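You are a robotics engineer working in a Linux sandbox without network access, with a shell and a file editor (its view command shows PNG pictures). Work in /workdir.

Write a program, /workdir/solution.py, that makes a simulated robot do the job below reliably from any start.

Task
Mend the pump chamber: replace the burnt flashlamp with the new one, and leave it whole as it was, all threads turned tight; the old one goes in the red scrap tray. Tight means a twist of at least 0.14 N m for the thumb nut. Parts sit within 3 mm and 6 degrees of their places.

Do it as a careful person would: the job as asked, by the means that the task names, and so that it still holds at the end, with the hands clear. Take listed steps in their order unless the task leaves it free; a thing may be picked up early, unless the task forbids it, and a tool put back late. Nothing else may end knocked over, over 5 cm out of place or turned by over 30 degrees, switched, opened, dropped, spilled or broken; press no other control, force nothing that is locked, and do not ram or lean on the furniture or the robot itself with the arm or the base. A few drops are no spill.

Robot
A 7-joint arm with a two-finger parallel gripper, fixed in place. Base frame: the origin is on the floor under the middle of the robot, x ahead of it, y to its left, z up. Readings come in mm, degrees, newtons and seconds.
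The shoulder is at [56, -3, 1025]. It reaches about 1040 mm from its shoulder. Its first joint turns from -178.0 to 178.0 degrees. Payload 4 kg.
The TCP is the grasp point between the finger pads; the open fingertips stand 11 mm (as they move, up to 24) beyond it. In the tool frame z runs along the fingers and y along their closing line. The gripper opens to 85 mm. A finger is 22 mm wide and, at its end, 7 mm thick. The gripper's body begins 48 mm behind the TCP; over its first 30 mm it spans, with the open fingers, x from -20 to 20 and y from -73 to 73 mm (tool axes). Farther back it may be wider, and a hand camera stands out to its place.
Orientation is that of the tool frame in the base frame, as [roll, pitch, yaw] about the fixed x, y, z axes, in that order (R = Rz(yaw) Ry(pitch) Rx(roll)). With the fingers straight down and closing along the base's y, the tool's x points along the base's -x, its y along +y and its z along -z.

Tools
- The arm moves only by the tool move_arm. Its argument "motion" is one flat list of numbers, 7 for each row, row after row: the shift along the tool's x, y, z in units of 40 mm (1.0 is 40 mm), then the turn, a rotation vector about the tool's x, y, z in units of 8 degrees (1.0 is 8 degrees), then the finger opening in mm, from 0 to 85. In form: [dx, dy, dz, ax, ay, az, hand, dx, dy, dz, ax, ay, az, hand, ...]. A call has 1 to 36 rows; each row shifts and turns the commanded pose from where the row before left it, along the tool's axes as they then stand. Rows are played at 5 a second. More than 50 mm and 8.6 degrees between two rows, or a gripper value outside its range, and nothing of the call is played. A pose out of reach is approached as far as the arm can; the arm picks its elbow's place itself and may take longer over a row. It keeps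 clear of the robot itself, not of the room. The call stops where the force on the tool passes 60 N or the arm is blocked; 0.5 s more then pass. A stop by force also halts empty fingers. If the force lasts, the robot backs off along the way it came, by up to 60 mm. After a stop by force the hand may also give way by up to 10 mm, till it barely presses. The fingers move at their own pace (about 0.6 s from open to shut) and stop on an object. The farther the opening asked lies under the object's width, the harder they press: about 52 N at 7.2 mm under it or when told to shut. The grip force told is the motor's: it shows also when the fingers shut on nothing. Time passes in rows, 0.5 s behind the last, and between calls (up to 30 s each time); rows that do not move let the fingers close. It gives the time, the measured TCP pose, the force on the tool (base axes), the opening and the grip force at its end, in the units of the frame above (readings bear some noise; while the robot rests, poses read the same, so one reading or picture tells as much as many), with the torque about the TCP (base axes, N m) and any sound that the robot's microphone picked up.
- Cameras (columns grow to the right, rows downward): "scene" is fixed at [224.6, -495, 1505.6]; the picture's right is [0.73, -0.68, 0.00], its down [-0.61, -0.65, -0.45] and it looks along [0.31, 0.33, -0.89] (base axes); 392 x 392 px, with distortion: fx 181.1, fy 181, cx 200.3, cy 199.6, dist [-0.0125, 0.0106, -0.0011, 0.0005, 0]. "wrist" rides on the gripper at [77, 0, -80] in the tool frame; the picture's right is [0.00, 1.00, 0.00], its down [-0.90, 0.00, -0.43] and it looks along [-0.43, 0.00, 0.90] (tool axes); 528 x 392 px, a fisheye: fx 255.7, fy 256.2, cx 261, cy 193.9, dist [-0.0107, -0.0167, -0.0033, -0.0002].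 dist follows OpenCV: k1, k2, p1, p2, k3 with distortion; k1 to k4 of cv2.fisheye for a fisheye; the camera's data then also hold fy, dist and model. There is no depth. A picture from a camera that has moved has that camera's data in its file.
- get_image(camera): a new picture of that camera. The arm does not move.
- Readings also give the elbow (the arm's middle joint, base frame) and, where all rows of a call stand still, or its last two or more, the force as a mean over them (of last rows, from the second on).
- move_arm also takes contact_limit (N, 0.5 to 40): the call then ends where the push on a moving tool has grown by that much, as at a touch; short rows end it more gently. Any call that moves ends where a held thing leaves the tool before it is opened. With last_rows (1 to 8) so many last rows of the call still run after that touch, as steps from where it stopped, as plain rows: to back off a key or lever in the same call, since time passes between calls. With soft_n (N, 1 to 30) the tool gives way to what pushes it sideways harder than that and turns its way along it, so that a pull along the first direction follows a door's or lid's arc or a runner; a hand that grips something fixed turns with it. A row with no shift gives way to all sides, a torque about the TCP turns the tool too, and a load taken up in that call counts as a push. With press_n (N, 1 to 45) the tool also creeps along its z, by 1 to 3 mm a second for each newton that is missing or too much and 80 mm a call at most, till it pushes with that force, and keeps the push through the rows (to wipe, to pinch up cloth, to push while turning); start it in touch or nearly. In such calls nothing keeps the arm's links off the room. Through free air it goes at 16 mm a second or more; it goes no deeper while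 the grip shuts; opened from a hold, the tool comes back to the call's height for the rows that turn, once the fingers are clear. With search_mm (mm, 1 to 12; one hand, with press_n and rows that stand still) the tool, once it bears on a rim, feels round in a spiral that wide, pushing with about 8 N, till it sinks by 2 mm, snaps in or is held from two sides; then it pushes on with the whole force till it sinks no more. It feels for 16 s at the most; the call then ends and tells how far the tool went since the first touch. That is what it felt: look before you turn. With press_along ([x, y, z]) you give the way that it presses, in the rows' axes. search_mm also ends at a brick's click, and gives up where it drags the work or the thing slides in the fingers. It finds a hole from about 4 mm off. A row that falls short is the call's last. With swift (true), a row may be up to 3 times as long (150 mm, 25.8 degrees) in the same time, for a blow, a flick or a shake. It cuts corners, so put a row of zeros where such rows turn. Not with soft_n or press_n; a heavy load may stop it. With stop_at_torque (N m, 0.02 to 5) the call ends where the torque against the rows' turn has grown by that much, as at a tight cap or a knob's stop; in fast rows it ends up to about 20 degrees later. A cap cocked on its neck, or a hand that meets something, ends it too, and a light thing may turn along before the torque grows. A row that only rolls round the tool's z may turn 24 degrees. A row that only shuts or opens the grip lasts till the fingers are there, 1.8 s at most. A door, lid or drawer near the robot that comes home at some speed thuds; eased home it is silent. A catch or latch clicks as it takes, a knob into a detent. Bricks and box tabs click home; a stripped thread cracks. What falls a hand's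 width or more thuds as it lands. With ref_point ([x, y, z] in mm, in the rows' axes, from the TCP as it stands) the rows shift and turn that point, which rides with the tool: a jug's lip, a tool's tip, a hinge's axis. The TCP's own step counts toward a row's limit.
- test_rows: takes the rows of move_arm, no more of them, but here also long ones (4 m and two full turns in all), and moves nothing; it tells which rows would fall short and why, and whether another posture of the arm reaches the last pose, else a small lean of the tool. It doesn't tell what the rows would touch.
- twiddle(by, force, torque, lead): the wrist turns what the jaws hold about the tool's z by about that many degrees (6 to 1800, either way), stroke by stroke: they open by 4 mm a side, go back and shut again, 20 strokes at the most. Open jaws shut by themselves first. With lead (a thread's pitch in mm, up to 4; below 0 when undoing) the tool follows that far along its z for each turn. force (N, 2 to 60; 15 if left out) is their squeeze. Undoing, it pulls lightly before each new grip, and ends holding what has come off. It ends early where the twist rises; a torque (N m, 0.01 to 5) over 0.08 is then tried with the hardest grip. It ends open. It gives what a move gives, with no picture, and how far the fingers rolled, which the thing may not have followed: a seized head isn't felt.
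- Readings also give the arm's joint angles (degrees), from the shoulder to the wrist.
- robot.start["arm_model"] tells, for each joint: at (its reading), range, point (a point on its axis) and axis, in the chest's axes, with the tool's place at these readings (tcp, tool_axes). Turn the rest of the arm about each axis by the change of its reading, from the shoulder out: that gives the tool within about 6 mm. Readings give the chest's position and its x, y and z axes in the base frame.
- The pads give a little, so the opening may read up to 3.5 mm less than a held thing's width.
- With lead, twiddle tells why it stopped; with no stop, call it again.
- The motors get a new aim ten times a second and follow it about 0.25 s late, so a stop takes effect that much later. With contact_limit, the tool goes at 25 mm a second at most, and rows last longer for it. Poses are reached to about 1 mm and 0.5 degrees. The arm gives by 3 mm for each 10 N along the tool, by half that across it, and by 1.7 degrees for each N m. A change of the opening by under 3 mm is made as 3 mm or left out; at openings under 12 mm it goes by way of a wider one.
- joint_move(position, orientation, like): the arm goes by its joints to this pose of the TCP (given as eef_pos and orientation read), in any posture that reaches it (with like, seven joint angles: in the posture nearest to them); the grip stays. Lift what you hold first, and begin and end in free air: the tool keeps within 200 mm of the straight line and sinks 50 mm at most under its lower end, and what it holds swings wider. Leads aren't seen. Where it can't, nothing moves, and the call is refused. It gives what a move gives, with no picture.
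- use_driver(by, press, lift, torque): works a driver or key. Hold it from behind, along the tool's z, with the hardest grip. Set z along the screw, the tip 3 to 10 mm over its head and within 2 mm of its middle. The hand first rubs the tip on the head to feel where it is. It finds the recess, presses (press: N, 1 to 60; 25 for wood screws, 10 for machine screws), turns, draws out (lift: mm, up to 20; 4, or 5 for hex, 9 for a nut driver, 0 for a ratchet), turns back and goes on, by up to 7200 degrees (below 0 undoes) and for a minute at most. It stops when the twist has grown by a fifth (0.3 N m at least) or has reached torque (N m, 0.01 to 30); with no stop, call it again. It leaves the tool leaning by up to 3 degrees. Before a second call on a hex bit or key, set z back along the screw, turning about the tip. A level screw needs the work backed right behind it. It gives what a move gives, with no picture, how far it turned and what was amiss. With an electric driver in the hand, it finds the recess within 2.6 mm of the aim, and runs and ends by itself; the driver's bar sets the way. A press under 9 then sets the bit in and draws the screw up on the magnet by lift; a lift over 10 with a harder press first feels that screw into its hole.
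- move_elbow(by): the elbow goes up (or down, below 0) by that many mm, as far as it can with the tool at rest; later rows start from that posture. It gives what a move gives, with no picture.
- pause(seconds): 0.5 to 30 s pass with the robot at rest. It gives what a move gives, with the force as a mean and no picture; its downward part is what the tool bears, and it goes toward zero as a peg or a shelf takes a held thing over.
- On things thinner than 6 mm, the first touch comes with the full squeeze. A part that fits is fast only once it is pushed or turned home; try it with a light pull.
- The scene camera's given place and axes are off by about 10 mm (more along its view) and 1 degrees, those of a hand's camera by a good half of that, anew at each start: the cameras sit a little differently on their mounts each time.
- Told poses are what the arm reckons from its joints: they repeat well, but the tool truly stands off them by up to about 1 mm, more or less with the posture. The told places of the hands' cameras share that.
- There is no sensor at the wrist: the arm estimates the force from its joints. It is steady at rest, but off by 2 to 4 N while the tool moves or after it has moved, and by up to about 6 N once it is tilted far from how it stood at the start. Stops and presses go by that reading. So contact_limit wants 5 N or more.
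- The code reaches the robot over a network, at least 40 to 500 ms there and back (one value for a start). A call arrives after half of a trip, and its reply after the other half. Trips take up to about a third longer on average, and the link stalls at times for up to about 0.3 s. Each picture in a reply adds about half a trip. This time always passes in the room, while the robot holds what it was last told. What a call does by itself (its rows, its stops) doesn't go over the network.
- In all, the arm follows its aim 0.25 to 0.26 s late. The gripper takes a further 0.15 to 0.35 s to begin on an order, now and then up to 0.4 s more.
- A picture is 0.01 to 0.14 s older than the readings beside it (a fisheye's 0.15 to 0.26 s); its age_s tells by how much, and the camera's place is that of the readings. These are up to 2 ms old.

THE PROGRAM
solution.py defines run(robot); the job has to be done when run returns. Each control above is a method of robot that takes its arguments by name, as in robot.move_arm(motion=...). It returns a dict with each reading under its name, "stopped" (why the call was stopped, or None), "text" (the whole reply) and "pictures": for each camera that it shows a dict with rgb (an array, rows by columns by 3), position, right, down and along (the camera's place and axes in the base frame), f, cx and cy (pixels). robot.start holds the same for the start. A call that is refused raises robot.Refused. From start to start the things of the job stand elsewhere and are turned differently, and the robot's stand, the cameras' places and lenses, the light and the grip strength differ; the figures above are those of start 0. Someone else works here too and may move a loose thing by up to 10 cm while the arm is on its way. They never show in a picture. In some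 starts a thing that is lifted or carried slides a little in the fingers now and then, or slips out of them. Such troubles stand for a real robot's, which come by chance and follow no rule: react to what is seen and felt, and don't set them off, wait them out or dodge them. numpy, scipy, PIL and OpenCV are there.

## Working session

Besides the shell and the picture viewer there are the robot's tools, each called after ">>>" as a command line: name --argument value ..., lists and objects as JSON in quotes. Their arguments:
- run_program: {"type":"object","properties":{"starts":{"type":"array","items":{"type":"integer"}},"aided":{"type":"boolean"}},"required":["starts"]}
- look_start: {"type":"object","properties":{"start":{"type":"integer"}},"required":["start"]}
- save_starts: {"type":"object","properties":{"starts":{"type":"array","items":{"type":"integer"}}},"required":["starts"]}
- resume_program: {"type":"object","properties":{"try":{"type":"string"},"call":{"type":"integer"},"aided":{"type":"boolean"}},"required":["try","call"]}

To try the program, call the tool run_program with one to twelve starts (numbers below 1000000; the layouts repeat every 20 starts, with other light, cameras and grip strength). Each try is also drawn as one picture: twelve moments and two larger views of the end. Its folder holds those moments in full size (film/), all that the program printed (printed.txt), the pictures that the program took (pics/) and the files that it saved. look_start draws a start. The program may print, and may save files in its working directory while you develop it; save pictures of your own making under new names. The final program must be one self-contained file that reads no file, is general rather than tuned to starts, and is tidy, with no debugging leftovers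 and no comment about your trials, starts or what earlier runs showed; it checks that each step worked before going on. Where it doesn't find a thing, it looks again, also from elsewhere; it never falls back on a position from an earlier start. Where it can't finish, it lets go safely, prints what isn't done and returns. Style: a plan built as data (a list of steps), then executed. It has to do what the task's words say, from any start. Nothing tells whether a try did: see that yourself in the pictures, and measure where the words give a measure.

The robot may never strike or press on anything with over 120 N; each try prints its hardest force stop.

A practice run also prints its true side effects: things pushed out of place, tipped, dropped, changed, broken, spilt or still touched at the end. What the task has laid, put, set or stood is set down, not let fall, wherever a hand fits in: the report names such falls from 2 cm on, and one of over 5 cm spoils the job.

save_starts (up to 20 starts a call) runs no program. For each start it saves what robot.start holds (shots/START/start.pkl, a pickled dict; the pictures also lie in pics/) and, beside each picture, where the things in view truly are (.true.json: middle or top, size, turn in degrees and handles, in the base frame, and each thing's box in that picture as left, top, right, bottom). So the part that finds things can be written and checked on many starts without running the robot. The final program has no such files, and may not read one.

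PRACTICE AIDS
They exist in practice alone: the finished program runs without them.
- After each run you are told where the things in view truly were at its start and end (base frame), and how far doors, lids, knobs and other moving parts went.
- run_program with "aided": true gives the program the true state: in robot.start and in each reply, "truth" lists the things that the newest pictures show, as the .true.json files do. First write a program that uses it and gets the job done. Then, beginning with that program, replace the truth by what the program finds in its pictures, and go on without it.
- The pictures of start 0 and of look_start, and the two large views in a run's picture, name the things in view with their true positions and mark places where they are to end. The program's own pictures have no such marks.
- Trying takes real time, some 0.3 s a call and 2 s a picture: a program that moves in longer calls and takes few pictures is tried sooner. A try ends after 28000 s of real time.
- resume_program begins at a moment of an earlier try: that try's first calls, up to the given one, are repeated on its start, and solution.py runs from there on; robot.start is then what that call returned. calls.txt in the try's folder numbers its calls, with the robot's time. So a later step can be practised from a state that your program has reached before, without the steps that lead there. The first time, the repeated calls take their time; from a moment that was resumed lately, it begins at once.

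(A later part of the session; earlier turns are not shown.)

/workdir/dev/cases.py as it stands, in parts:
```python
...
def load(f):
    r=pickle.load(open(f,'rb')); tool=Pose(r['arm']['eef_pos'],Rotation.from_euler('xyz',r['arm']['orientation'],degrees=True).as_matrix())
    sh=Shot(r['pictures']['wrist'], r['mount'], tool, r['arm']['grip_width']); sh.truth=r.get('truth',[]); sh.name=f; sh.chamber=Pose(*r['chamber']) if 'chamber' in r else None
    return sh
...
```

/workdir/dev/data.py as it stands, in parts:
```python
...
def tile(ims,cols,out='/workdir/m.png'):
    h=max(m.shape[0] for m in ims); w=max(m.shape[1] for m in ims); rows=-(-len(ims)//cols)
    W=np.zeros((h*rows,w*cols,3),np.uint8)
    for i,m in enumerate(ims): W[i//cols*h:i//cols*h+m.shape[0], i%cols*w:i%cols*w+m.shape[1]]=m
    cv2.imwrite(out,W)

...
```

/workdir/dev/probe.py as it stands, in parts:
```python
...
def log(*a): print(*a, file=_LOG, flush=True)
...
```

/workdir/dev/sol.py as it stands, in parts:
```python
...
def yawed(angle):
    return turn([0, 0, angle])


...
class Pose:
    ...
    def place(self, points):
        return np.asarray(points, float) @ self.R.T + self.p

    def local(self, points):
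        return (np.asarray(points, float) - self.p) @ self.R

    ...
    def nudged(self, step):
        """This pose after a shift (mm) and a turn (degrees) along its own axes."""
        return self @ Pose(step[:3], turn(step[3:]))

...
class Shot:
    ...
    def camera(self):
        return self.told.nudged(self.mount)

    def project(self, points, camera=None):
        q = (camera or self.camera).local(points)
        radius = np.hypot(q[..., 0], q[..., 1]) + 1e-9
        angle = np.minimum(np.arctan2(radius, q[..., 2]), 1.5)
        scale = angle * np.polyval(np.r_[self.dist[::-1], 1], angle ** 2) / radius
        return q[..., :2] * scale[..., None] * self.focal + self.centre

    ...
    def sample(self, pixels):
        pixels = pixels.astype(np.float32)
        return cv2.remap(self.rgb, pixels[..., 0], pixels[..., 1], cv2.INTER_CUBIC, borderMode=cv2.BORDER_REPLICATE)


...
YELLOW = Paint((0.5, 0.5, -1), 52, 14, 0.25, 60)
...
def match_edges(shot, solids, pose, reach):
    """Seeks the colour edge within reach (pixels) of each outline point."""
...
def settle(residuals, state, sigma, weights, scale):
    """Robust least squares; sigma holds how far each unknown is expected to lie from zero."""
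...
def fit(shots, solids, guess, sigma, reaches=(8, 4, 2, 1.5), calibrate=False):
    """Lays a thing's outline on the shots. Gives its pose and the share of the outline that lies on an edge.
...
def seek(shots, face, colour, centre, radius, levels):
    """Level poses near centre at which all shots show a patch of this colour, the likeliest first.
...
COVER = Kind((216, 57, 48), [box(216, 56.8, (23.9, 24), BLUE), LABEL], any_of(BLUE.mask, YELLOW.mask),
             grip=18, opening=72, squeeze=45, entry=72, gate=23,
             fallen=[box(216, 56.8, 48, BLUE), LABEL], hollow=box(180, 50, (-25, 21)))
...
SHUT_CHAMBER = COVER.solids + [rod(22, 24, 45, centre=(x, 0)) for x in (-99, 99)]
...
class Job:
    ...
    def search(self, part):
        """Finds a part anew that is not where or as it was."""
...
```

```bash
cd /workdir; awk '/=== STEP put_on-newlamp/{f=1} /=== STEP put_on-rightclip/{f=0} f' runs/020_start170/log.txt | grep -vE "truth \('(laser|long|short|thumb|red|scrap|filter|grey|blue|contact|refl|chamber)" | cut -c1-190 | tail -n +71; grep -E "fit measure" runs/020_start170/log.txt | awk 'NR<=3 || NR>=27' | cut -c1-170
```

```text
        truth ('lamp rest', (485.0, -288.0, 914.0), -65.0, 0)
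  fit fetch.reach_for.pick_up.fit share 0.37 step [-0.1 -0.3 -0.0 0.0 0.0 -0.0] at [485.9 -289.6 926.4] yaw 115.2 
    reach_for.pick_up.go.follow 795.9 [492.9 -305.6 956.8] [-179.7 0.2 -64.8] F [-2 0 -0] w 9.6 36.4  
    put_on.insert.cross_to.follow 797.0 [492.8 -305.5 966.5] [-179.7 0.2 -64.8] F [-2 0 -1] w 9.6 35.2  
    put_on.insert.cross_to.follow 803.0 [561.0 -29.9 996.9] [-179.9 -0.3 -89.8] F [-2 0 0] w 9.6 35.9  
  pic 098_put_on-newlamp_put_on-insert-check_load
        truth ('new flashlamp', (561.0, -11.0, 976.0), -90.0, 1)
  fit put_on.insert.check_load.fit share 0.51 step [-2.8 0.1 -0.1 -0.0 -0.0 -0.0] at [560.9 -14.8 976.8] yaw 90.2 
    put_on.insert.go.follow 805.3 [560.9 -26.2 979.6] [180.0 0.3 -90.2] F [-1 -1 2] w 9.6 35.9  
    insert.line_up.go.follow 806.4 [560.5 -27.3 979.8] [180.0 0.3 -90.2] F [-1 -0 2] w 9.6 36.2  
    insert.line_up.go.follow 807.4 [560.6 -26.2 979.6] [180.0 0.3 -90.2] F [-1 -2 1] w 9.6 35.9  
    insert.line_up.go.follow 808.5 [560.6 -26.3 979.5] [180.0 0.3 -89.7] F [-2 -1 1] w 9.6 35.8  
    put_on.insert.lower_onto.sink 810.1 [560.4 -27.0 974.3] [179.9 0.2 -89.7] F [-1 -1 2] w 9.6 36.1 stopped in row 5: the force on the tool changed by as much as was asked; the commanded po
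  TOUCH put_on-newlamp h 3.8 off aim [-0.3 0.4] off seat [-0.3 0.4]
    put_on.insert.go.follow 811.4 [560.2 -26.7 981.9] [179.9 0.1 -89.7] F [-0 -1 -1] w 9.6 35.6  
  pic 099_put_on-newlamp_put_on-insert-check_load
        truth ('new flashlamp', (560.0, -8.0, 963.0), -90.0, 3)
  fit put_on.insert.check_load.fit share 0.49 step [-1.3 -0.1 -0.0 0.0 0.0 -0.0] at [560.1 -12.7 961.9] yaw 90.3 
    put_on.insert.go.follow 812.6 [560.7 -26.0 979.4] [179.9 0.1 -90.2] F [-1 -1 1] w 9.6 35.2  
    insert.line_up.go.follow 813.7 [561.2 -25.0 979.4] [179.9 0.1 -90.2] F [-1 -1 1] w 9.6 35.7  
    insert.line_up.go.follow 814.7 [560.6 -25.6 979.5] [-179.9 0.6 -89.7] F [-0 -0 1] w 9.6 35.2  
    put_on.insert.lower_onto.sink 816.5 [560.4 -25.7 973.1] [-179.9 0.5 -89.7] F [-0 -0 3] w 9.6 35.4 stopped in row 6: the force on the tool changed by as much as was asked; the commanded p
  TOUCH put_on-newlamp h 2.6 off aim [-0.1 0.2] off seat [-0.1 0.2]
    put_on.let_go.set_fingers 817.8 [560.4 -25.7 973.1] [-179.9 0.5 -89.7] F [0 0 3] w 27.5 0.1  
    put_on.let_go.go.follow 819.2 [560.0 -26.2 999.3] [-179.9 0.5 -89.7] F [-0 -0 1] w 27.5 0.0  
    is_seated.travel.go.follow 820.3 [561.1 -11.0 1020.6] [-179.7 -0.1 -89.8] F [-1 -0 0] w 27.5 0.0  
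  pic 100_put_on-newlamp_put_on-is_seated
        truth ('new flashlamp', (560.0, -6.0, 954.0), -90.0, 3)
  fit put_on.is_seated.fit share 0.46 step [-0.8 -0.2 0.4 -0.0 -0.2 0.1] at [560.8 -12.2 950.9] yaw 90.1 
  fit measure_chamber.spot_chamber.fit share 0.22 step [0.7 -1.5 15.3 0.0 0.0 9.8] at [575.2 -7.6 895.3] yaw 89.8 
  fit measure_chamber.spot_chamber.fit share 0.11 step [2.5 -2.8 -21.0 0.0 0.0 1.1] at [572.7 102.4 859.0] yaw 61.1 
  fit measure_chamber.spot_chamber.fit share 0.05 step [0.6 -0.8 -9.4 0.0 0.0 -1.3] at [553.2 -134.9 870.6] yaw -1.3 
  fit measure_chamber.fit share 0.04 step [6.4 -6.6 5.3 0.0 0.0 0.5] at [588.0 -4.6 981.6] yaw 93.8 [-82.00 13.02 -32.79 7.25 3.77 -2.57]
  fit measure_chamber.fit share 0.03 step [6.2 4.7 -8.2 0.0 0.0 -0.3] at [582.9 1.2 973.4] yaw 93.5 [-75.64 9.24 -31.88 5.40 3.24 -2.87]
  fit measure_chamber.fit share 0.02 step [-4.5 29.3 -22.6 0.0 0.0 -1.6] at [553.9 -5.1 950.7] yaw 91.9 [-31.35 8.03 1.68 1.30 -0.16 -2.39]
  fit measure_chamber.fit share 0.06 step [-6.5 -6.8 -0.1 0.0 0.0 1.2] at [560.9 -11.4 950.6] yaw 93.1 [-49.49 3.77 -3.33 1.57 3.08 -2.79]
  fit measure_chamber.fit share 0.06 step [-0.1 -0.0 -0.0 0.0 0.0 -0.1] at [560.9 -11.4 950.6] yaw 92.9 [-49.41 3.48 -3.18 1.53 3.03 -2.68]
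  fit measure_chamber.fit share 0.05 step [0.7 0.6 -0.4 0.0 0.0 -2.1] at [560.3 -10.7 950.2] yaw 90.8 [-40.53 -3.12 -4.40 0.03 -0.12 -1.22]
  fit measure_chamber.spot_chamber.fit share 0.09 step [-2.3 10.8 32.5 0.0 0.0 -5.9] at [564.2 -9.3 912.5] yaw 94.1 
  fit measure_chamber.spot_chamber.fit share 0.12 step [-46.4 19.9 92.7 0.0 0.0 9.6] at [549.1 52.9 972.7] yaw 89.6 
  fit measure_chamber.spot_chamber.fit share 0.19 step [0.2 0.6 10.1 0.0 0.0 9.7] at [548.2 -21.2 974.1] yaw 89.7 
  fit measure_chamber.spot_chamber.fit share 0.49 step [-34.7 15.2 41.0 0.0 0.0 9.7] at [530.3 -62.4 1005.0] yaw 89.7 
  fit measure_chamber.fit share 0.18 step [6.3 22.3 21.2 0.0 0.0 -1.6] at [508.1 -56.0 1026.2] yaw 88.1 [-1.19 14.81 8.80 -2.52 -1.36 1.05]
  fit measure_chamber.fit share 0.14 step [6.0 3.4 9.6 0.0 0.0 0.7] at [504.9 -50.0 1035.8] yaw 88.9 [-5.96 19.39 2.07 -2.16 -1.51 0.22]
  fit measure_chamber.fit share 0.02 step [1.2 -11.0 10.6 0.0 0.0 -0.2] at [515.9 -49.0 1046.5] yaw 88.7 [-3.77 13.04 -9.78 -1.22 -2.54 -0.09]
  fit measure_chamber.fit share 0.04 step [-3.6 12.9 24.5 0.0 0.0 -1.3] at [502.9 -52.3 1071.0] yaw 87.4 [14.20 25.93 -43.34 -2.93 -3.46 0.79]
  fit measure_chamber.fit share 0.10 step [35.8 -15.6 1.5 0.0 0.0 -0.2] at [520.1 -17.2 1072.5] yaw 87.2 [-11.14 58.42 -113.24 1.82 1.64 3.16]
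  fit measure_chamber.fit share 0.19 step [6.4 0.7 -2.7 0.0 0.0 0.8] at [519.8 -10.8 1069.7] yaw 88.0 [-5.61 52.36 -115.16 0.42 0.77 2.05]
  fit measure_chamber.fit share 0.04 step [0.0 -0.9 -63.3 0.0 0.0 1.8] at [520.7 -10.8 1006.4] yaw 89.8 [-13.13 29.07 -58.67 -2.80 2.43 1.06]
  fit measure_chamber.fit share 0.21 step [-8.0 -4.9 -61.7 0.0 0.0 -0.1] at [525.5 -18.7 944.7] yaw 89.6 [3.96 24.98 11.04 -0.79 0.88 0.48]
  fit measure_chamber.fit share 0.19 step [-5.7 -5.5 0.5 0.0 0.0 -0.3] at [531.0 -24.5 945.3] yaw 89.3 [9.39 21.07 9.37 -0.54 0.70 0.83]
  fit measure_chamber.fit share 0.64 step [13.7 -29.2 5.3 0.0 0.0 0.6] at [560.3 -11.1 950.6] yaw 89.9 [0.93 -0.40 -4.04 0.42 -0.02 -0.16]
  fit measure_chamber.fit share 0.69 step [0.1 -0.0 -0.0 0.0 0.0 0.0] at [560.3 -11.0 950.6] yaw 90.0 [0.97 -0.51 -4.10 0.40 -0.03 -0.18]
  fit measure_chamber.fit share 0.71 step [0.0 -0.0 -0.0 0.0 0.0 0.0] at [560.3 -11.0 950.6] yaw 90.0 [0.93 -0.41 -4.05 0.43 -0.02 -0.18]
  fit measure_chamber.fit share 0.71 step [0.2 0.0 0.0 0.0 0.0 0.0] at [560.3 -10.8 950.6] yaw 90.0 
```

```bash
cd /workdir; cat dev/v1.py dev/mont.py; ls runs/020_start132 | head -15; ls runs/020_start170 | sed -n '85,108p'
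```

```text
# offline: identify on the dropped cases
import time, sys
from cases import *
class FakeRobot:
    start={}
    class Refused(Exception): pass
def mkjob(chamber):
    j=Job(FakeRobot()); j.chamber=chamber; j.bench=chamber.p[2]+BENCH_LEVEL
    for name,(_,seat) in PARTS.items(): j.parts[name].pose=j.parts[name].seat=chamber@Pose(seat)
    return j
if __name__=='__main__':
  ims=[]
  for s,name,t,fr,wide,close in cases():
    if name=='burnt lamp': continue
    shots=[load(f) for f in close]
    j=mkjob(shots[0].chamber); part=j.parts[name]
    c=np.array(t['centre'])
    part.pose=Pose(c+[30,20,30],j.chamber.R)
    t0=time.time()
    pose=j.identify(part,shots,c+np.random.default_rng(1).normal(0,4,3))
    dt=time.time()-t0
    if pose is None: print(s,name,'NONE',t.get('tilt'),np.round(c), '%.1fs'%dt); continue
    print(s,name,'err',np.round(pose.p-c,1),'tilt %.0f true %s'%(pose.tilt,t.get('tilt')),'z %.0f'%c[2],'%.1fs'%dt,flush=True)
import sys, cv2, numpy as np
# usage: mont.py out cols scale files...
out, cols, sc = sys.argv[1], int(sys.argv[2]), float(sys.argv[3])
ims=[]
for f in sys.argv[4:]:
    crop=None
    if '@' in f: f,c=f.split('@'); crop=list(map(int,c.split(',')))
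    m=cv2.imread(f) if f.endswith('png') else np.ascontiguousarray(list(__import__('pickle').load(open(f,'rb'))['pictures'].values())[0]['rgb'][:,:,::-1])
    if crop: m=m[crop[1]:crop[3],crop[0]:crop[2]]
    m=cv2.resize(m,None,fx=sc,fy=sc,interpolation=cv2.INTER_CUBIC)
    cv2.putText(m,'/'.join(f.split('/')[-2:])[-30:],(4,14),0,0.45,(0,255,255),1)
    ims.append(m)
h=max(m.shape[0] for m in ims); w=max(m.shape[1] for m in ims)
rows=-(-len(ims)//cols)
W=np.zeros((h*rows,w*cols,3),np.uint8)
for i,m in enumerate(ims): W[i//cols*h:i//cols*h+m.shape[0], i%cols*w:i%cols*w+m.shape[1]]=m
cv2.imwrite(out,W)
001_measure_chamber_measure_chamber-spot_chamber.pkl
002_measure_chamber_measure_chamber.pkl
003_measure_chamber_measure_chamber.pkl
004_measure_chamber_measure_chamber.pkl
005_measure_chamber_measure_chamber.pkl
006_measure_chamber_measure_chamber.pkl
007_measure_chamber_measure_chamber.pkl
008_measure_chamber_measure_chamber.pkl
009_measure_chamber_measure_chamber.pkl
010_measure_chamber_measure_chamber.pkl
011_measure_chamber_measure_chamber.pkl
012_measure_chamber_measure_chamber.pkl
013_measure_chamber_measure_chamber-spot_chamber.pkl
014_measure_chamber_measure_chamber.pkl
015_measure_chamber_measure_chamber.pkl
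085_scrap-burntlamp_scrap-set_down-check_load.pkl
086_scrap-burntlamp_scrap-confirm.pkl
087_put_on-newlamp_fetch-reach_for-approach-confirm.pkl
088_put_on-newlamp_search-find_loose-views_round-look_from.pkl
089_put_on-newlamp_search-find_loose-views_round-look_from.pkl
090_put_on-newlamp_search-find_loose-views_round-look_from.pkl
091_put_on-newlamp_search-find_loose-views_round-look_from.pkl
092_put_on-newlamp_find_level-survey-view_from_above-look_from.pkl
093_put_on-newlamp_find_level-survey-view_from_above-look_from.pkl
094_put_on-newlamp_fetch-reach_for-approach-confirm.pkl
095_put_on-newlamp_fetch-reach_for-approach-confirm.pkl
096_put_on-newlamp_fetch-reach_for-approach-confirm.pkl
097_put_on-newlamp_put_on-fetch-reach_for-pick_up.pkl
098_put_on-newlamp_put_on-insert-check_load.pkl
099_put_on-newlamp_put_on-insert-check_load.pkl
100_put_on-newlamp_put_on-is_seated.pkl
101_put_on-rightclip_fetch-reach_for-approach-confirm.pkl
102_put_on-rightclip_fetch-reach_for-approach-confirm.pkl
103_put_on-rightclip_fetch-reach_for-approach-confirm.pkl
104_put_on-rightclip_put_on-fetch-reach_for-pick_up.pkl
105_put_on-rightclip_put_on-insert-check_load.pkl
106_put_on-rightclip_put_on-is_seated.pkl
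107_put_on-leftclip_fetch-reach_for-approach-confirm.pkl
108_put_on-leftclip_fetch-reach_for-approach-confirm.pkl
```

```bash
cd /workdir; A=runs/020_start132; B=runs/020_start170; python dev/mont.py m.png 3 1 $A/001* $A/002* $B/001* $B/087* $B/097* $B/098* $B/099* $B/100* $B/002*; cat dev/cases.py | head -30; grep -E "fit measure" runs/020_start170/log.txt | head -8 | cut -c1-170
```

```text
import pickle,glob,re,ast,numpy as np,cv2,sys
import sol
from sol import *
def load(f):
    r=pickle.load(open(f,'rb')); tool=Pose(r['arm']['eef_pos'],Rotation.from_euler('xyz',r['arm']['orientation'],degrees=True).as_matrix())
    sh=Shot(r['pictures']['wrist'], r['mount'], tool, r['arm']['grip_width']); sh.truth=r.get('truth',[]); sh.name=f; sh.chamber=Pose(*r['chamber']) if 'chamber' in r else None
    return sh
def cases(pat='015'):
    for d in sorted(glob.glob(f'/workdir/runs/{pat}_*')):
        for l in open(d+'/log.txt'):
            if l.startswith('LIES'):
                name=l[5:l.index('{')].strip(); t=ast.literal_eval(l[l.index('{'):l.index('}')+1]); n=name.replace(' ','')
                fr=np.array([float(v) for v in l[l.rindex('[')+1:-2].split()])
                wide=sorted(glob.glob(f'{d}/*_wide-{n}_take_off-view_from_above.pkl'))[:4]; close=sorted(glob.glob(f'{d}/*_close-{n}_take_off.pkl'))[:4]
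                if len(close)==4: yield d[-3:],name,t,fr,wide,close
def tile(ims,cols,out='/workdir/m.png'):
    h=max(m.shape[0] for m in ims); w=max(m.shape[1] for m in ims); rows=-(-len(ims)//cols)
    W=np.zeros((h*rows,w*cols,3),np.uint8)
    for i,m in enumerate(ims): W[i//cols*h:i//cols*h+m.shape[0], i%cols*w:i%cols*w+m.shape[1]]=m
    cv2.imwrite(out,W)
def patch(sh,centre,mm,size=130,img=None,pts=None):
    c=sh.project(np.array(centre,float)); r=mm*255/np.linalg.norm(sh.camera.p-centre); k=size/(2*r)
    M=np.array([[k,0,size/2-k*c[0]],[0,k,size/2-k*c[1]]])
    im=cv2.warpAffine(np.clip(sh.rgb[:,:,::-1] if img is None else img,0,255).astype(np.uint8),M,(size,size),flags=cv2.INTER_CUBIC)
    for p,col in (pts or []): cv2.circle(im,tuple(np.round(M@[*p,1]).astype(int).tolist()),0,col,-1)
    return im
  fit measure_chamber.spot_chamber.fit share 0.22 step [0.7 -1.5 15.3 0.0 0.0 9.8] at [575.2 -7.6 895.3] yaw 89.8 
  fit measure_chamber.spot_chamber.fit share 0.11 step [2.5 -2.8 -21.0 0.0 0.0 1.1] at [572.7 102.4 859.0] yaw 61.1 
  fit measure_chamber.spot_chamber.fit share 0.05 step [0.6 -0.8 -9.4 0.0 0.0 -1.3] at [553.2 -134.9 870.6] yaw -1.3 
  fit measure_chamber.spot_chamber.fit share 0.48 step [-34.4 15.5 39.7 0.0 0.0 9.7] at [531.0 -61.5 1003.7] yaw 89.7 
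  fit measure_chamber.fit share 0.22 step [6.0 23.6 23.6 0.0 0.0 -1.6] at [507.4 -55.4 1027.3] yaw 88.1 [-1.46 15.17 9.10 -2.69 -1.45 1.15]
  fit measure_chamber.fit share 0.14 step [5.8 3.6 9.7 0.0 0.0 0.7] at [504.0 -49.4 1037.0] yaw 88.9 [-6.99 23.15 1.68 -1.50 -1.40 0.28]
  fit measure_chamber.fit share 0.03 step [5.8 -17.0 4.9 0.0 0.0 0.4] at [521.2 -43.9 1041.8] yaw 89.3 [-9.45 10.92 -6.69 -0.53 -2.37 -0.51]
  fit measure_chamber.fit share 0.04 step [-1.9 14.3 25.7 0.0 0.0 -1.3] at [506.9 -45.6 1067.6] yaw 88.0 [10.73 22.59 -44.44 -3.05 -3.22 0.32]
```

View /workdir/m.png

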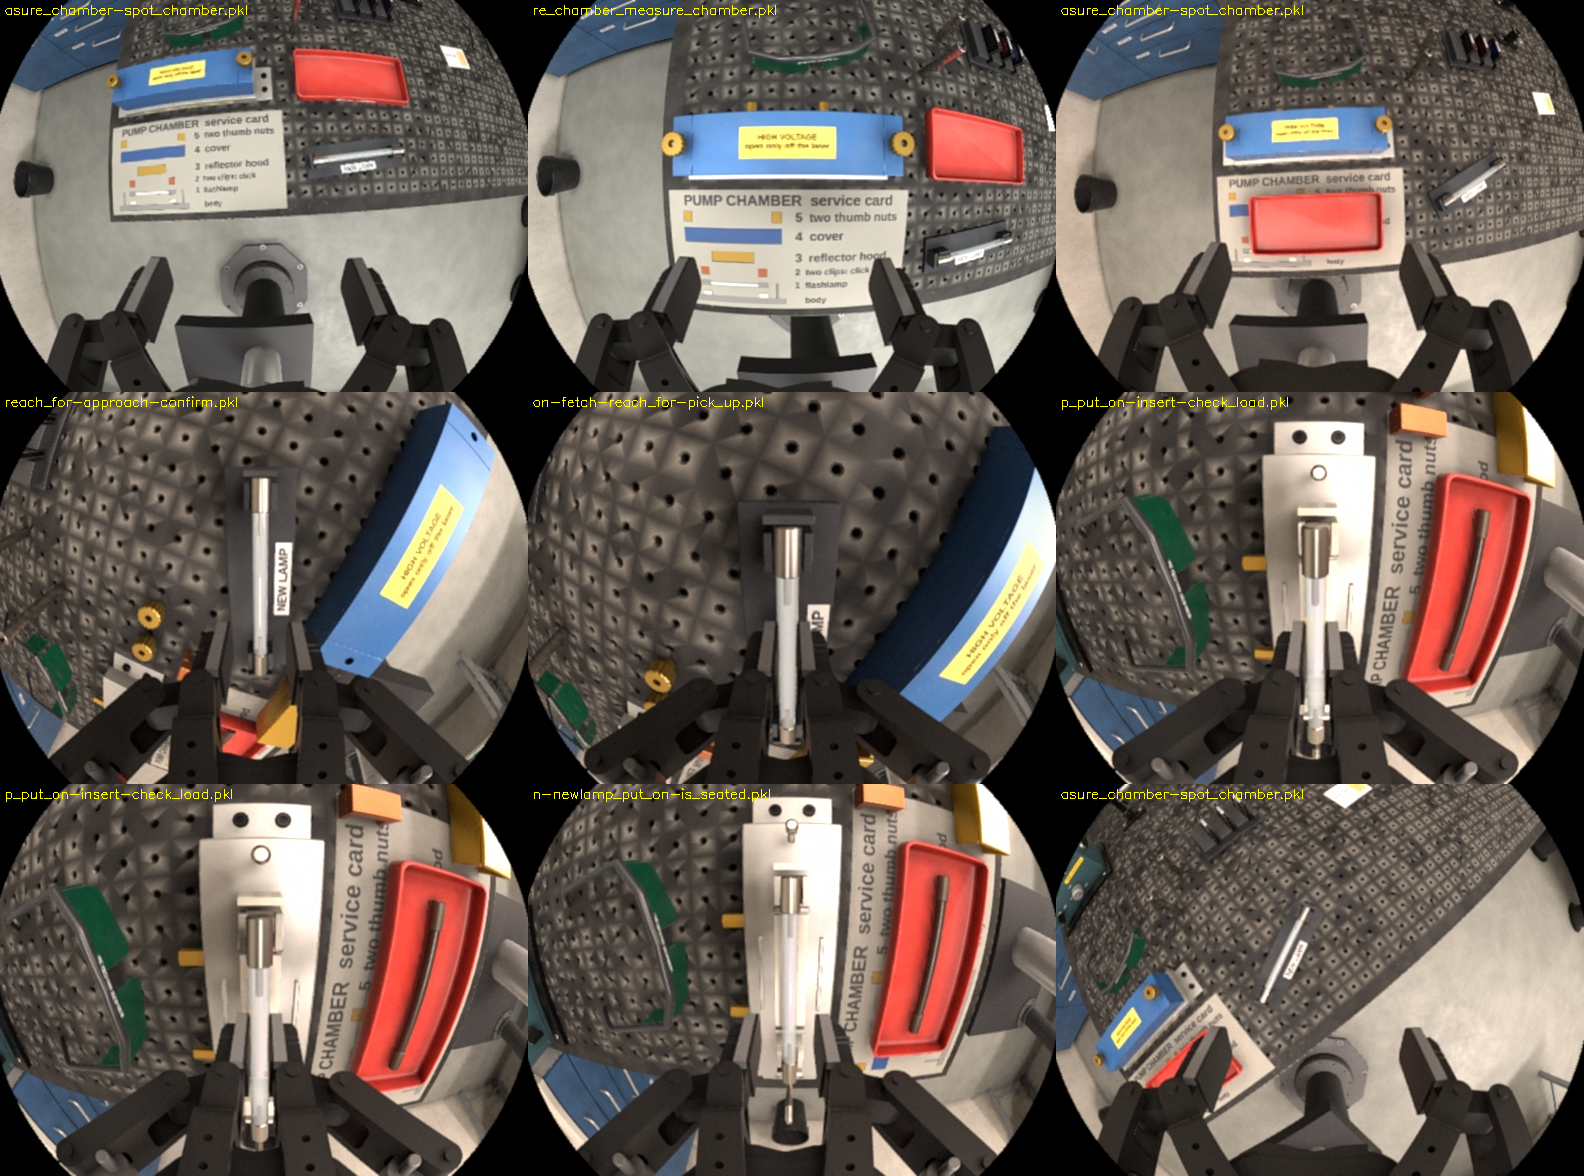

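```bash
cd /workdir/dev; cat > c1.py <<'EOF'
# offline calibration harness: caches the calibration shots of all runs
import os
from cases import *
def sequences():
    out=[]
    for d in sorted(glob.glob('/workdir/runs/0[12]*_start*')):
        fs=sorted(glob.glob(d+'/*_measure_chamber_*.pkl'))
        if not fs: continue
        later=[f for f in sorted(glob.glob(d+'/*.pkl')) if 'measure_chamber' not in f]
        ref=None
        if later:
            r=pickle.load(open(later[0],'rb'))
            if 'chamber' in r: ref=(r['mount'],Pose(*r['chamber']))
        groups=[]
        for f in fs:
            spot='spot' in os.path.basename(f)[20:]
            if not groups or (spot and groups[-1][1]): groups.append(([],[]))
            groups[-1][0 if spot else 1].append(f)
        out.append((d.split('/')[-1],ref,groups))
    return out
if __name__=='__main__':
    S=sequences(); print(len(S))
    M=np.array([r[0] for _,r,_ in S if r]); print('mount std',M.std(0).round(2),'max',np.abs(M).max(0).round(2))
    for n,r,g in S:
        if len(g)>1 or len(g[0][0])>1: print(n,[(len(a),len(b)) for a,b in g])
    for d in sorted(glob.glob('/workdir/runs/0[12]*_start*/log.txt')):
        L=[l for l in open(d) if 'fit' in l and ('measure_chamber' in l or 'spot_chamber' in l)]
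        if L: print(d.split('/')[-2][:3]+d.split('/')[-2][9:],' '.join(re.search(r'share (\S+)',l).group(1)[1:] for l in L[:2]+L[-2:-1]),end=' | ')
EOF
python c1.py
```

```text
55
mount std [3.1  3.66 6.98 0.36 0.33 0.33] max [ 7.02  9.71 15.6   1.36  0.75  0.92]
015_start106 [(6, 11)]
017_start72 [(1, 11), (1, 11)]
020_start132 [(1, 11), (1, 11), (1, 11), (1, 11), (1, 11), (1, 11)]
020_start170 [(2, 11), (2, 11), (2, 11)]
01360 .63 .92 .90 | 01362 .60 .89 .93 | 01369 .58 .90 .92 | 01460 .63 .86 .90 | 01462 .60 .89 .93 | 01464 .58 .88 .91 | 01465 .57 .90 .90 | 01470 .63 .94 .89 | 01472 .56 .91 .91 | 01473 .67 .90 .94 | 01475 .70 .94 .92 | 01476 .67 .96 .90 | 01478 .60 .88 .90 | 015100 .65 .95 .90 | 015101 .61 .89 .93 | 015102 .69 .94 .92 | 015103 .75 .97 .93 | 015104 .60 .89 .92 | 015105 .59 .90 .88 | 015106 .12 .27 .75 | 015107 .60 .89 .85 | 015108 .65 .96 .92 | 015109 .57 .90 .85 | 015111 .58 .90 .91 | 015113 .70 .91 .87 | 01661 .61 .89 .93 | 01662 .60 .89 .95 | 01663 .75 .94 .91 | 01664 .58 .88 .91 | 01666 .57 .90 .90 | 01667 .60 .89 .91 | 01668 .68 .96 .92 | 01671 .58 .90 .90 | 01672 .56 .90 .87 | 01674 .68 .94 .91 | 01677 .54 .90 .91 | 01679 .63 .88 .90 | 017120 .65 .96 .92 | 017121 .51 .86 .90 | 017122 .59 .89 .88 | 017123 .71 .94 .83 | 017124 .59 .88 .90 | 017125 .57 .90 .90 | 017126 .58 .89 .89 | 017127 .61 .89 .91 | 01766 .57 .90 .90 | 01772 .57 .05 .87 | 01777 .51 .87 .91 | 01779 .65 .91 .92 | 020124 .59 .88 .88 | 020130 .70 .97 .92 | 020131 .56 .89 .87 | 020132 .58 .00 .00 | 020150 .66 .89 .91 | 020170 .22 .11 .71 | 
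```

```bash
cd /workdir/dev; cat > c2.py <<'EOF'
from c1 import *
import time
def shots_of(fs,mount):
    out=[]
    for f in fs:
        s=load(f); s.mount=mount; out.append(s)
    return out
if __name__=='__main__':
  ims=[]
  for n,ref,g in sequences():
    if ref is None: ref=(np.zeros(6),Pose([660,90,950],yawed(90)))
    for f in g[0][0]:
        sh=shots_of([f],np.zeros(6)); res=[]
        for face,col in (((85,28,24),YELLOW.mask),((216,57,24),COVER.colour)):
            r=[]
            for guess in seek(sh,face,col,sh[0].camera.p,300,range(880,1020,12))[:2]:
                pose,share=fit(sh,COVER.solids,guess,[10,10,20,0,0,8],(10,5,3,1.5))
                r.append('%4.0f>%3.0f %.2f'%(np.linalg.norm(guess.p-ref[1].p),np.linalg.norm(pose.p-ref[1].p),share))
            res.append('%-28s'%' ;'.join(r))
        print(n[:3]+n[9:].ljust(4),*res,flush=True)
EOF
timeout 550 python c2.py
```

```text
01360     24>  6 0.63 ;  65>  8 0.16   39>  6 0.63 ; 246>258 0.43
01362     14>  4 0.60 ;  53> 70 0.28   55> 70 0.28 ; 288>295 0.09
01369     22> 13 0.58 ;  74> 38 0.22   72>105 0.35 ; 264>276 0.14
01460     24>  6 0.63 ;  65>  6 0.65   39>  6 0.63 ; 246>246 0.44
01462     14>  3 0.60 ;  53> 70 0.28   55> 70 0.28 ; 287>295 0.09
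01464     29>  9 0.58 ;  40> 75 0.13   54> 75 0.13 ; 228>245 0.47
01465     24> 25 0.57 ;  62> 32 0.21   65>113 0.12 ; 243>246 0.44
01470     35>  8 0.63 ;  67>  8 0.63   28>  8 0.63 ; 245>229 0.48
01472     42>  8 0.56 ;  20>  8 0.56   80>101 0.08 ;  73>219 0.38
01473      7>  6 0.67 ;  85> 65 0.09   27>  6 0.67 ; 310>314 0.12
01475     25>  9 0.70 ;  98>  9 0.70    6>  9 0.70 ; 248>250 0.00
01476     25>  9 0.67 ; 100> 70 0.00   14>  9 0.69 ; 236>235 0.49
01478     10>  4 0.60 ;  76>  4 0.60   58> 68 0.18 ; 252>257 0.43
015100    23>  3 0.65 ; 160>146 0.11   39>  3 0.65 ; 245>232 0.50
015101    10>  4 0.61 ;  56> 63 0.15   32> 63 0.15 ; 251>251 0.43
015102    15>  6 0.69 ;  85>  6 0.69   41>  6 0.69 ; 284>287 0.12
015103    11>  4 0.75 ; 161>153 0.11   15>  4 0.75 ; 340>345 0.16
015104    25>  8 0.60 ;  44> 62 0.14   45> 62 0.14 ; 223>234 0.43
015105    12>  5 0.59 ;  82> 25 0.19   76> 97 0.14 ; 234>242 0.47
015106   164>153 0.12 ;  85> 64 0.27   73> 99 0.00 ; 248>249 0.43
015106    30> 29 0.39 ;  86>152 0.05   44>129 0.42 ; 146>146 0.07
015106    99> 64 0.34 ; 160>151 0.12  425>431 0.32 ; 101>145 0.42
015106    35>  9 0.40 ; 161>154 0.12   16>  9 0.37 ; 296>276 0.40
015106   164>154 0.11 ; 182>169 0.12  230>240 0.00 ;  64> 68 0.00
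015106    31> 12 0.58 ;  85> 25 0.21   71>100 0.15 ; 248>249 0.43
015107     8> 10 0.60 ;  80> 10 0.60   54> 77 0.14 ; 255>257 0.43
015108    10>  4 0.65 ; 156>154 0.12    4>  4 0.65 ; 264>249 0.48
015109    11> 13 0.57 ;  60> 23 0.19   72>108 0.25 ; 272>304 0.11
015111    25>  3 0.58 ;  80>  3 0.51   77> 97 0.11 ; 215>225 0.44
015113    70> 15 0.70 ;  38> 15 0.70   38> 15 0.69 ; 304>308 0.10
01661     23> 10 0.61 ;  45> 58 0.18   33> 56 0.15 ; 253>259 0.42
01662     14>  3 0.60 ;  53> 70 0.16   55> 69 0.26 ; 288>295 0.14
01663      8> 11 0.75 ;  90> 11 0.75   38> 11 0.74 ; 335>341 0.07
01664     29>  9 0.58 ;  40> 75 0.13   54> 75 0.13 ; 228>245 0.47
01666     15>  9 0.57 ;  73> 23 0.20   72>106 0.15 ; 240>240 0.44
01667     11>  4 0.60 ;  77>  4 0.60   43> 64 0.14 ; 251>259 0.42
01668     13> 11 0.68 ; 159>150 0.14   17> 11 0.67 ; 272>253 0.50
01671     22>  8 0.58 ;  77> 29 0.20   66> 93 0.11 ; 208>226 0.47
01672     43>  9 0.56 ;  19>  8 0.56   80>100 0.08 ;  74>220 0.38
01674     10>  9 0.68 ;  94> 63 0.01   15>  9 0.68 ; 239>231 0.48
01677     53> 14 0.54 ;   5> 13 0.54   78> 88 0.09 ; 211>226 0.47
01679     26>  6 0.63 ;  65> 33 0.15   26>  6 0.63 ; 210>221 0.00
017120    12>  5 0.65 ;  67>  5 0.68   15>  5 0.65 ; 246>232 0.49
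017121    49> 12 0.51 ;  24> 61 0.24   36> 61 0.24 ; 252>253 0.42
017122    16>  8 0.59 ;  54> 73 0.28   56> 73 0.28 ; 283>288 0.12
017123     4> 17 0.71 ;  94> 16 0.71   15> 17 0.71 ; 329>335 0.11
017124    15>  8 0.59 ;  79>  8 0.59   56> 70 0.12 ;  91>  8 0.59
017125     5> 14 0.57 ;  54> 13 0.57   75>107 0.12 ; 235>236 0.44
017126    13> 12 0.58 ;  68> 11 0.33   75>107 0.15 ; 240>246 0.43
017127    11>  2 0.61 ;  78> 19 0.17   43> 68 0.16 ; 251>260 0.43
01766     16>  9 0.57 ;  73> 25 0.27   57>104 0.12 ; 241>242 0.44
01772     28>  8 0.57 ;  84>  8 0.57   81>102 0.08 ;  74>218 0.41
01777     53> 15 0.51 ;   7> 14 0.53   78> 88 0.11 ; 208>225 0.47
01779     25>  6 0.65 ;  65> 34 0.17   26>  6 0.65 ; 208>219 0.00
020124    15>  8 0.59 ;  79>  8 0.59   56> 70 0.12 ;  91>  8 0.59
020130    11>  4 0.70 ;  67>  4 0.77    5>  4 0.70 ; 242>229 0.49
020131    19> 12 0.56 ;  75> 26 0.21   72>107 0.11 ; 109> 12 0.56
020132    24>  9 0.58 ;  78>  9 0.58   85>102 0.08 ;  36>  9 0.58
020150    26> 10 0.66 ;  64> 32 0.16   15>  9 0.67 ; 245>230 0.49
020170    72> 57 0.22 ; 133>146 0.11   16>  6 0.34 ; 236>227 0.48
020170    25> 79 0.48 ; 104>109 0.11   63> 80 0.46 ;  91>100 0.04
```

```bash
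cd /workdir/dev; cat > c3.py <<'EOF'
from c2 import *
def fit2(shots, solids, guess, sigma, reaches, damp, ms):
    mount = shots[0].mount
    state = np.r_[np.zeros(6), mount]
    sigma = np.r_[sigma, ms]
    def residuals(state):
        pose = guess.nudged(state[:6])
        return np.concatenate([((shot.project(pose.place(points), shot.told.nudged(state[6:])) - pixels)
                                * normals).sum(1) for shot, (points, pixels, normals, _) in matches])
    for reach in reaches:
        matches = [(shot, match_edges(shot, solids, guess.nudged(state[:6]), reach)) for shot in shots]
        matches = [(shot, match) for shot, match in matches if match]
        if not matches: return guess, 0.0
        weights = np.concatenate([match[3] for _, match in matches])
        state = settle(residuals, state, sigma, weights*damp(reach), 0.8 * reach)
        mount[:] = state[6:]
    error = residuals(state)
    on_edge = (weights > 0.2) & (np.abs(error) < 1.2)
    level_axes = np.argsort(np.abs(guess.R[2]))[:2]
    leverage = [(residuals(state + np.eye(12)[axis]) - error) ** 2 + 1e-9 for axis in level_axes]
    return guess.nudged(state[:6]), min(np.average(on_edge, weights=share) for share in leverage)
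V={'old':(lambda r:1,[6,6,6,1,1,1],(20,10,4,1.5),True),
   'damp':(lambda r:(1.5/r)**2,[4,4,8,.5,.5,.5],(20,10,4,1.5),True),
   'damp-nospot':(lambda r:(1.5/r)**2,[4,4,8,.5,.5,.5],(20,10,4,1.5),False),
   'damp3':(lambda r:(1.5/r)**3,[4,4,8,.5,.5,.5],(20,10,6,3,1.5),True),
   'damp3-nospot':(lambda r:(1.5/r)**3,[4,4,8,.5,.5,.5],(20,10,6,3,1.5),False)}
if __name__=='__main__':
  rng=np.random.default_rng(0); bad={k:[] for k in V}; N=0
  for n,ref,g in sequences():
    if n[:3] not in ('017','020') or n in('020_start170',): continue
    if ref is None: ref=(np.zeros(6),Pose([660,90,950],yawed(90)))
    mount=np.zeros(6); sh=shots_of(g[0][0][-1:]+g[0][1][:3],mount)
    guess=seek(sh[:1],(85,28,24),YELLOW.mask,sh[0].camera.p,300,range(880,1020,12))[0]
    p0,_=fit(sh[:1],COVER.solids,guess,[10,10,20,0,0,8],(10,5,3,1.5))
    for t in range(4):
        start=p0.nudged(np.r_[rng.normal(0,4,3),0,0,rng.normal(0,1)]*(t>0)); N+=1
        for k,(damp,ms,re_,spot) in V.items():
            mount[:]=0; ch=start; ss=[]
            for i in range(2,5):
                ch,s=fit2(sh[(0 if spot else 1):i],SHUT_CHAMBER,ch,[10,10,10,0,0,3],re_,damp,ms); ss.append(s)
            if min(ss)<0.7: bad[k].append((n[:3]+n[9:],t,np.round(ss,2).tolist()))
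  print(N)
  for k in V: print(k,len(bad[k]),bad[k][:8])
EOF
timeout 570 python c3.py
```

```text
68
old 3 [('01772', 0, [0.05, 0.07, 0.07]), ('020132', 0, [0.0, 0.0, 0.0]), ('020132', 1, [0.0, 0.0, 0.03])]
damp 0 []
damp-nospot 0 []
damp3 0 []
damp3-nospot 0 []
```

```bash
cd /workdir/dev; cat > c4.py <<'EOF'
from c3 import *
V['damp3-wide']=(lambda r:(1.5/r)**3,[4,4,8,.5,.5,.5],(30,20,10,6,3,1.5),False)
V['damp2-wide']=(lambda r:(1.5/r)**2,[4,4,8,.5,.5,.5],(30,20,10,6,3,1.5),False)
del V['old'],V['damp3']
rng=np.random.default_rng(int(sys.argv[1])); bad={k:[] for k in V}; N=0
for n,ref,g in sequences()[int(sys.argv[1])::2]:
    if n[:3] not in ('017','020') and n!='015_start106' or n=='020_start170': continue
    if ref is None: ref=(np.zeros(6),Pose([660,90,950],yawed(90)))
    mount=np.zeros(6); sh=shots_of(g[0][0][-1:]+g[0][1][:3],mount)
    for t in range(7):
        start=ref[1].nudged(np.r_[rng.normal(0,9,3),0,0,rng.normal(0,1.5)]); N+=1
        for k,(damp,ms,re_,spot) in V.items():
            mount[:]=0; ch=start; ss=[]
            for i in range(2,5):
                ch,s=fit2(sh[(0 if spot else 1):i],SHUT_CHAMBER,ch,[10,10,10,0,0,3],re_,damp,ms); ss.append(s)
            if ss[-1]<0.65: bad[k].append((n[:3]+n[9:],np.round(ref[1].local(start.p)).tolist(),np.round(ss,2).tolist()))
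print(N)
for k in V: print(k,len(bad[k]),bad[k][:3])
EOF
(timeout 570 python c4.py 0 > /tmp/c40.txt &  timeout 570 python c4.py 1 > /tmp/c41.txt; wait); cat /tmp/c40.txt /tmp/c41.txt; cd ..; python dev/mont.py m.png 3 1 $(ls runs/015_start106/*.pkl | head -9)
```

```text
56
damp 0 []
damp-nospot 1 [('020132', [-1.0, -18.0, -6.0], [0.22, 0.18, 0.17])]
damp3-nospot 1 [('020132', [-1.0, -18.0, -6.0], [0.22, 0.18, 0.16])]
damp3-wide 0 []
damp2-wide 0 []
70
damp 1 [('020150', [-22.0, 28.0, -6.0], [0.15, 0.17, 0.16])]
damp-nospot 3 [('015106', [-24.0, -17.0, -2.0], [0.0, 0.0, 0.0]), ('01777', [9.0, -24.0, 0.0], [0.02, 0.18, 0.12]), ('020150', [-22.0, 28.0, -6.0], [0.15, 0.18, 0.16])]
damp3-nospot 4 [('015106', [-24.0, -17.0, -2.0], [0.0, 0.0, 0.0]), ('017126', [23.0, -9.0, -11.0], [0.0, 0.0, 0.0]), ('01777', [9.0, -24.0, 0.0], [0.03, 0.01, 0.01])]
damp3-wide 2 [('015106', [-24.0, -17.0, -2.0], [0.0, 0.0, 0.0]), ('020150', [-22.0, 28.0, -6.0], [0.0, 0.01, 0.05])]
damp2-wide 1 [('020150', [-22.0, 28.0, -6.0], [0.15, 0.18, 0.16])]
```

View /workdir/m.png

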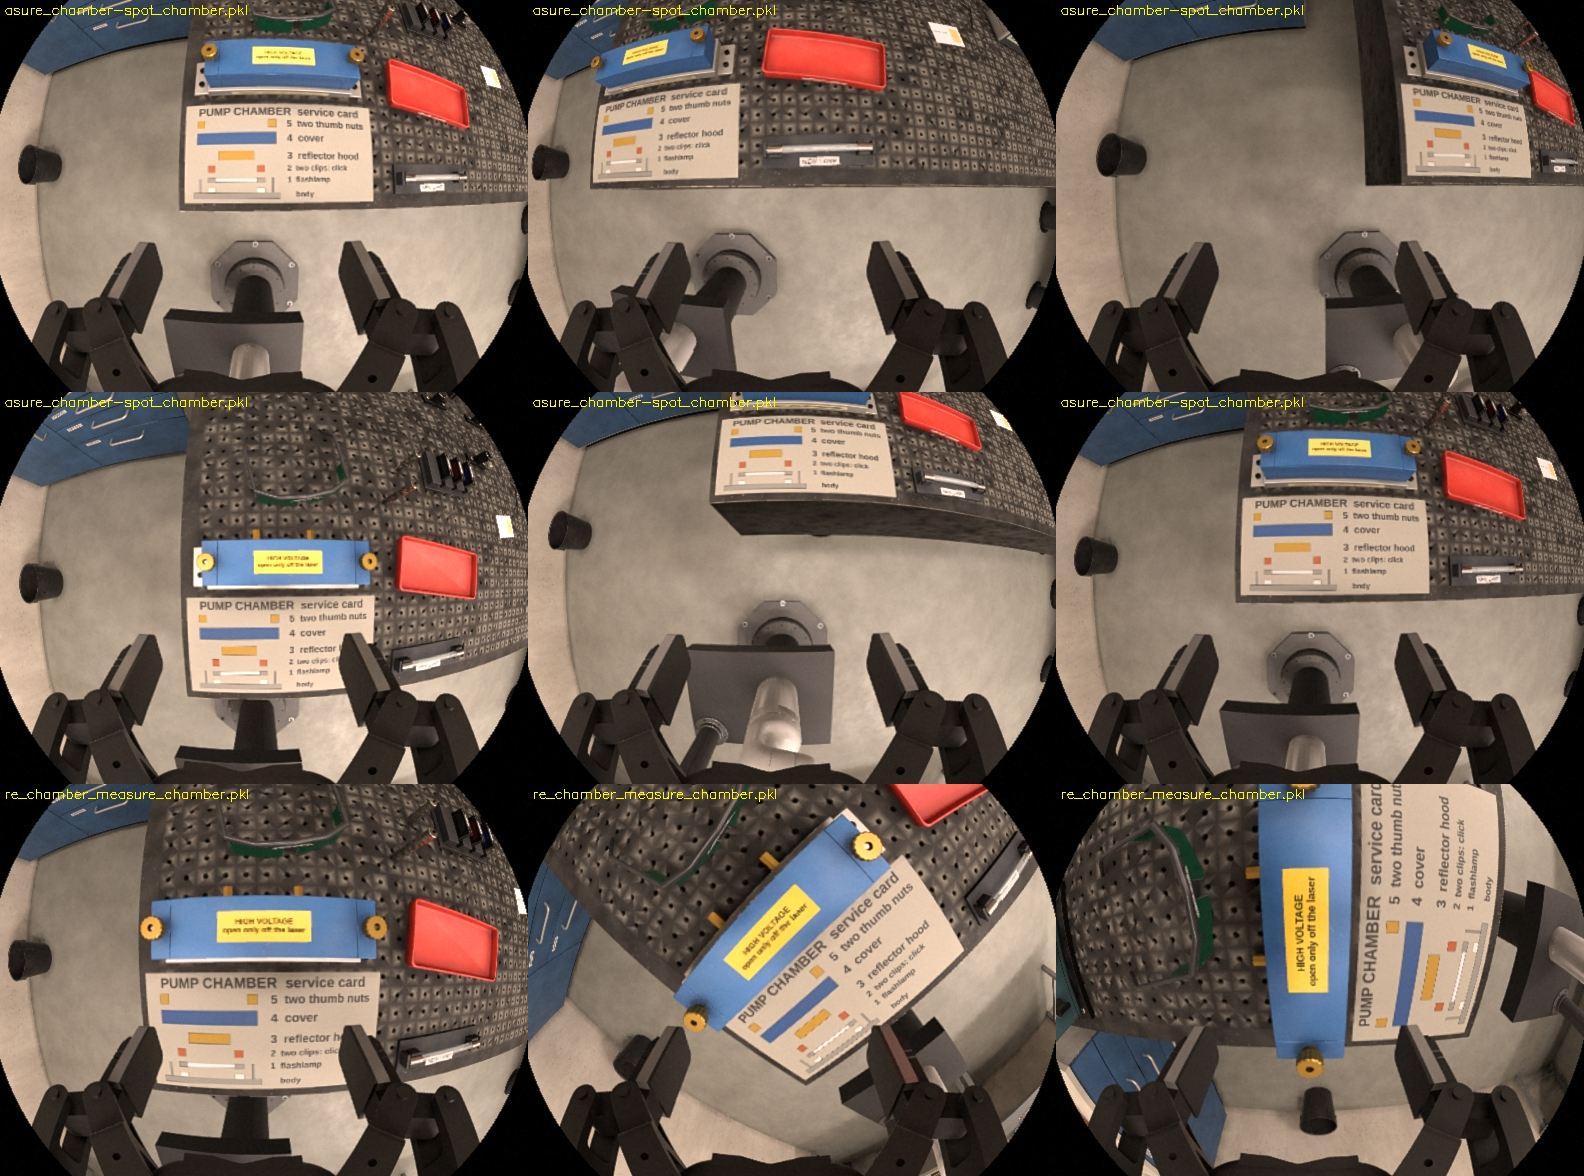

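```bash
cd /workdir/dev; cat > c5.py <<'EOF'
from c2 import *
def overlay(sh,solids,pose,k=2,crop=None):
    im=cv2.resize(np.clip(sh.rgb[:,:,::-1],0,255).astype(np.uint8),None,fx=k,fy=k,interpolation=cv2.INTER_CUBIC)
    m=match_edges(sh,solids,pose,1.5)
    if not m: return im[:200,:200]
    pts,px,nr,w=m; pr=sh.project(pose.place(pts)); err=((pr-px)*nr).sum(1)
    for p,e,ww in zip(pr,err,w):
        cv2.circle(im,tuple(np.round((p+0.5)*k).astype(int).tolist()),1,(0,255,0) if ww>0.2 and abs(e)<1.2 else (255,0,255) if ww>0.2 else (0,0,255),-1)
    lo=np.maximum(pr.min(0)-20,0).astype(int)*k; hi=(pr.max(0)+20).astype(int)*k
    return im[lo[1]:hi[1],lo[0]:hi[0]]
if __name__=='__main__':
  ims=[]
  for n,ref,g in sequences():
    if n in('015_start106','020_start170'):
        for f in [g[-1][1][0],g[-1][1][3]]:
            sh=shots_of([f],ref[0])[0]; ims.append(overlay(sh,SHUT_CHAMBER,ref[1]))
            for name,pt in (('blue',[70,0,24]),('blue',[-70,15,24]),('label',[35,10,24]),('card',[-90,40,-49])):
                c=sh.sample(sh.project(ref[1].place([[pt]]))); print(n,name,c.round().ravel(),cv2.cvtColor(c,cv2.COLOR_RGB2HSV).round(2).ravel())
            print('gain',(sh.rgb.mean((0,1))/pickle.load(open(f,'rb'))['pictures']['wrist']['rgb'].mean((0,1))).round(2))
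  tile(ims,2)
EOF
python c5.py
```

```text
015_start106 blue [ 96. 149. 223.] [215.27   0.57 223.46]
015_start106 blue [ 92. 133. 200.] [216.82   0.54 199.64]
015_start106 label [224. 237. 116.] [ 66.27   0.51 236.79]
015_start106 card [58. 56. 56.] [3.3739e+02 3.0000e-02 5.7660e+01]
gain [0.88 1.   1.15]
015_start106 blue [100. 147. 222.] [216.65   0.55 221.57]
015_start106 blue [ 98. 138. 201.] [216.57   0.51 201.36]
015_start106 label [223. 201.  72.] [ 51.44   0.68 223.13]
015_start106 card [ 94. 132. 192.] [217.01   0.51 192.14]
gain [0.88 1.   1.15]
020_start170 blue [ 98. 155. 238.] [215.55   0.59 237.83]
020_start170 blue [110. 162. 239.] [215.9    0.54 239.36]
020_start170 label [232. 255. 161.] [ 74.52   0.37 254.91]
020_start170 card [63. 63. 62.] [6.623e+01 1.000e-02 6.270e+01]
gain [0.91 1.   1.1 ]
020_start170 blue [ 99. 150. 226.] [215.98   0.56 226.41]
020_start170 blue [ 95. 138. 204.] [216.47   0.53 204.21]
020_start170 label [233. 249. 124.] [ 67.74   0.5  248.85]
020_start170 card [41. 40. 40.] [9.410e+00 4.000e-02 4.141e+01]
gain [0.91 1.   1.1 ]
```

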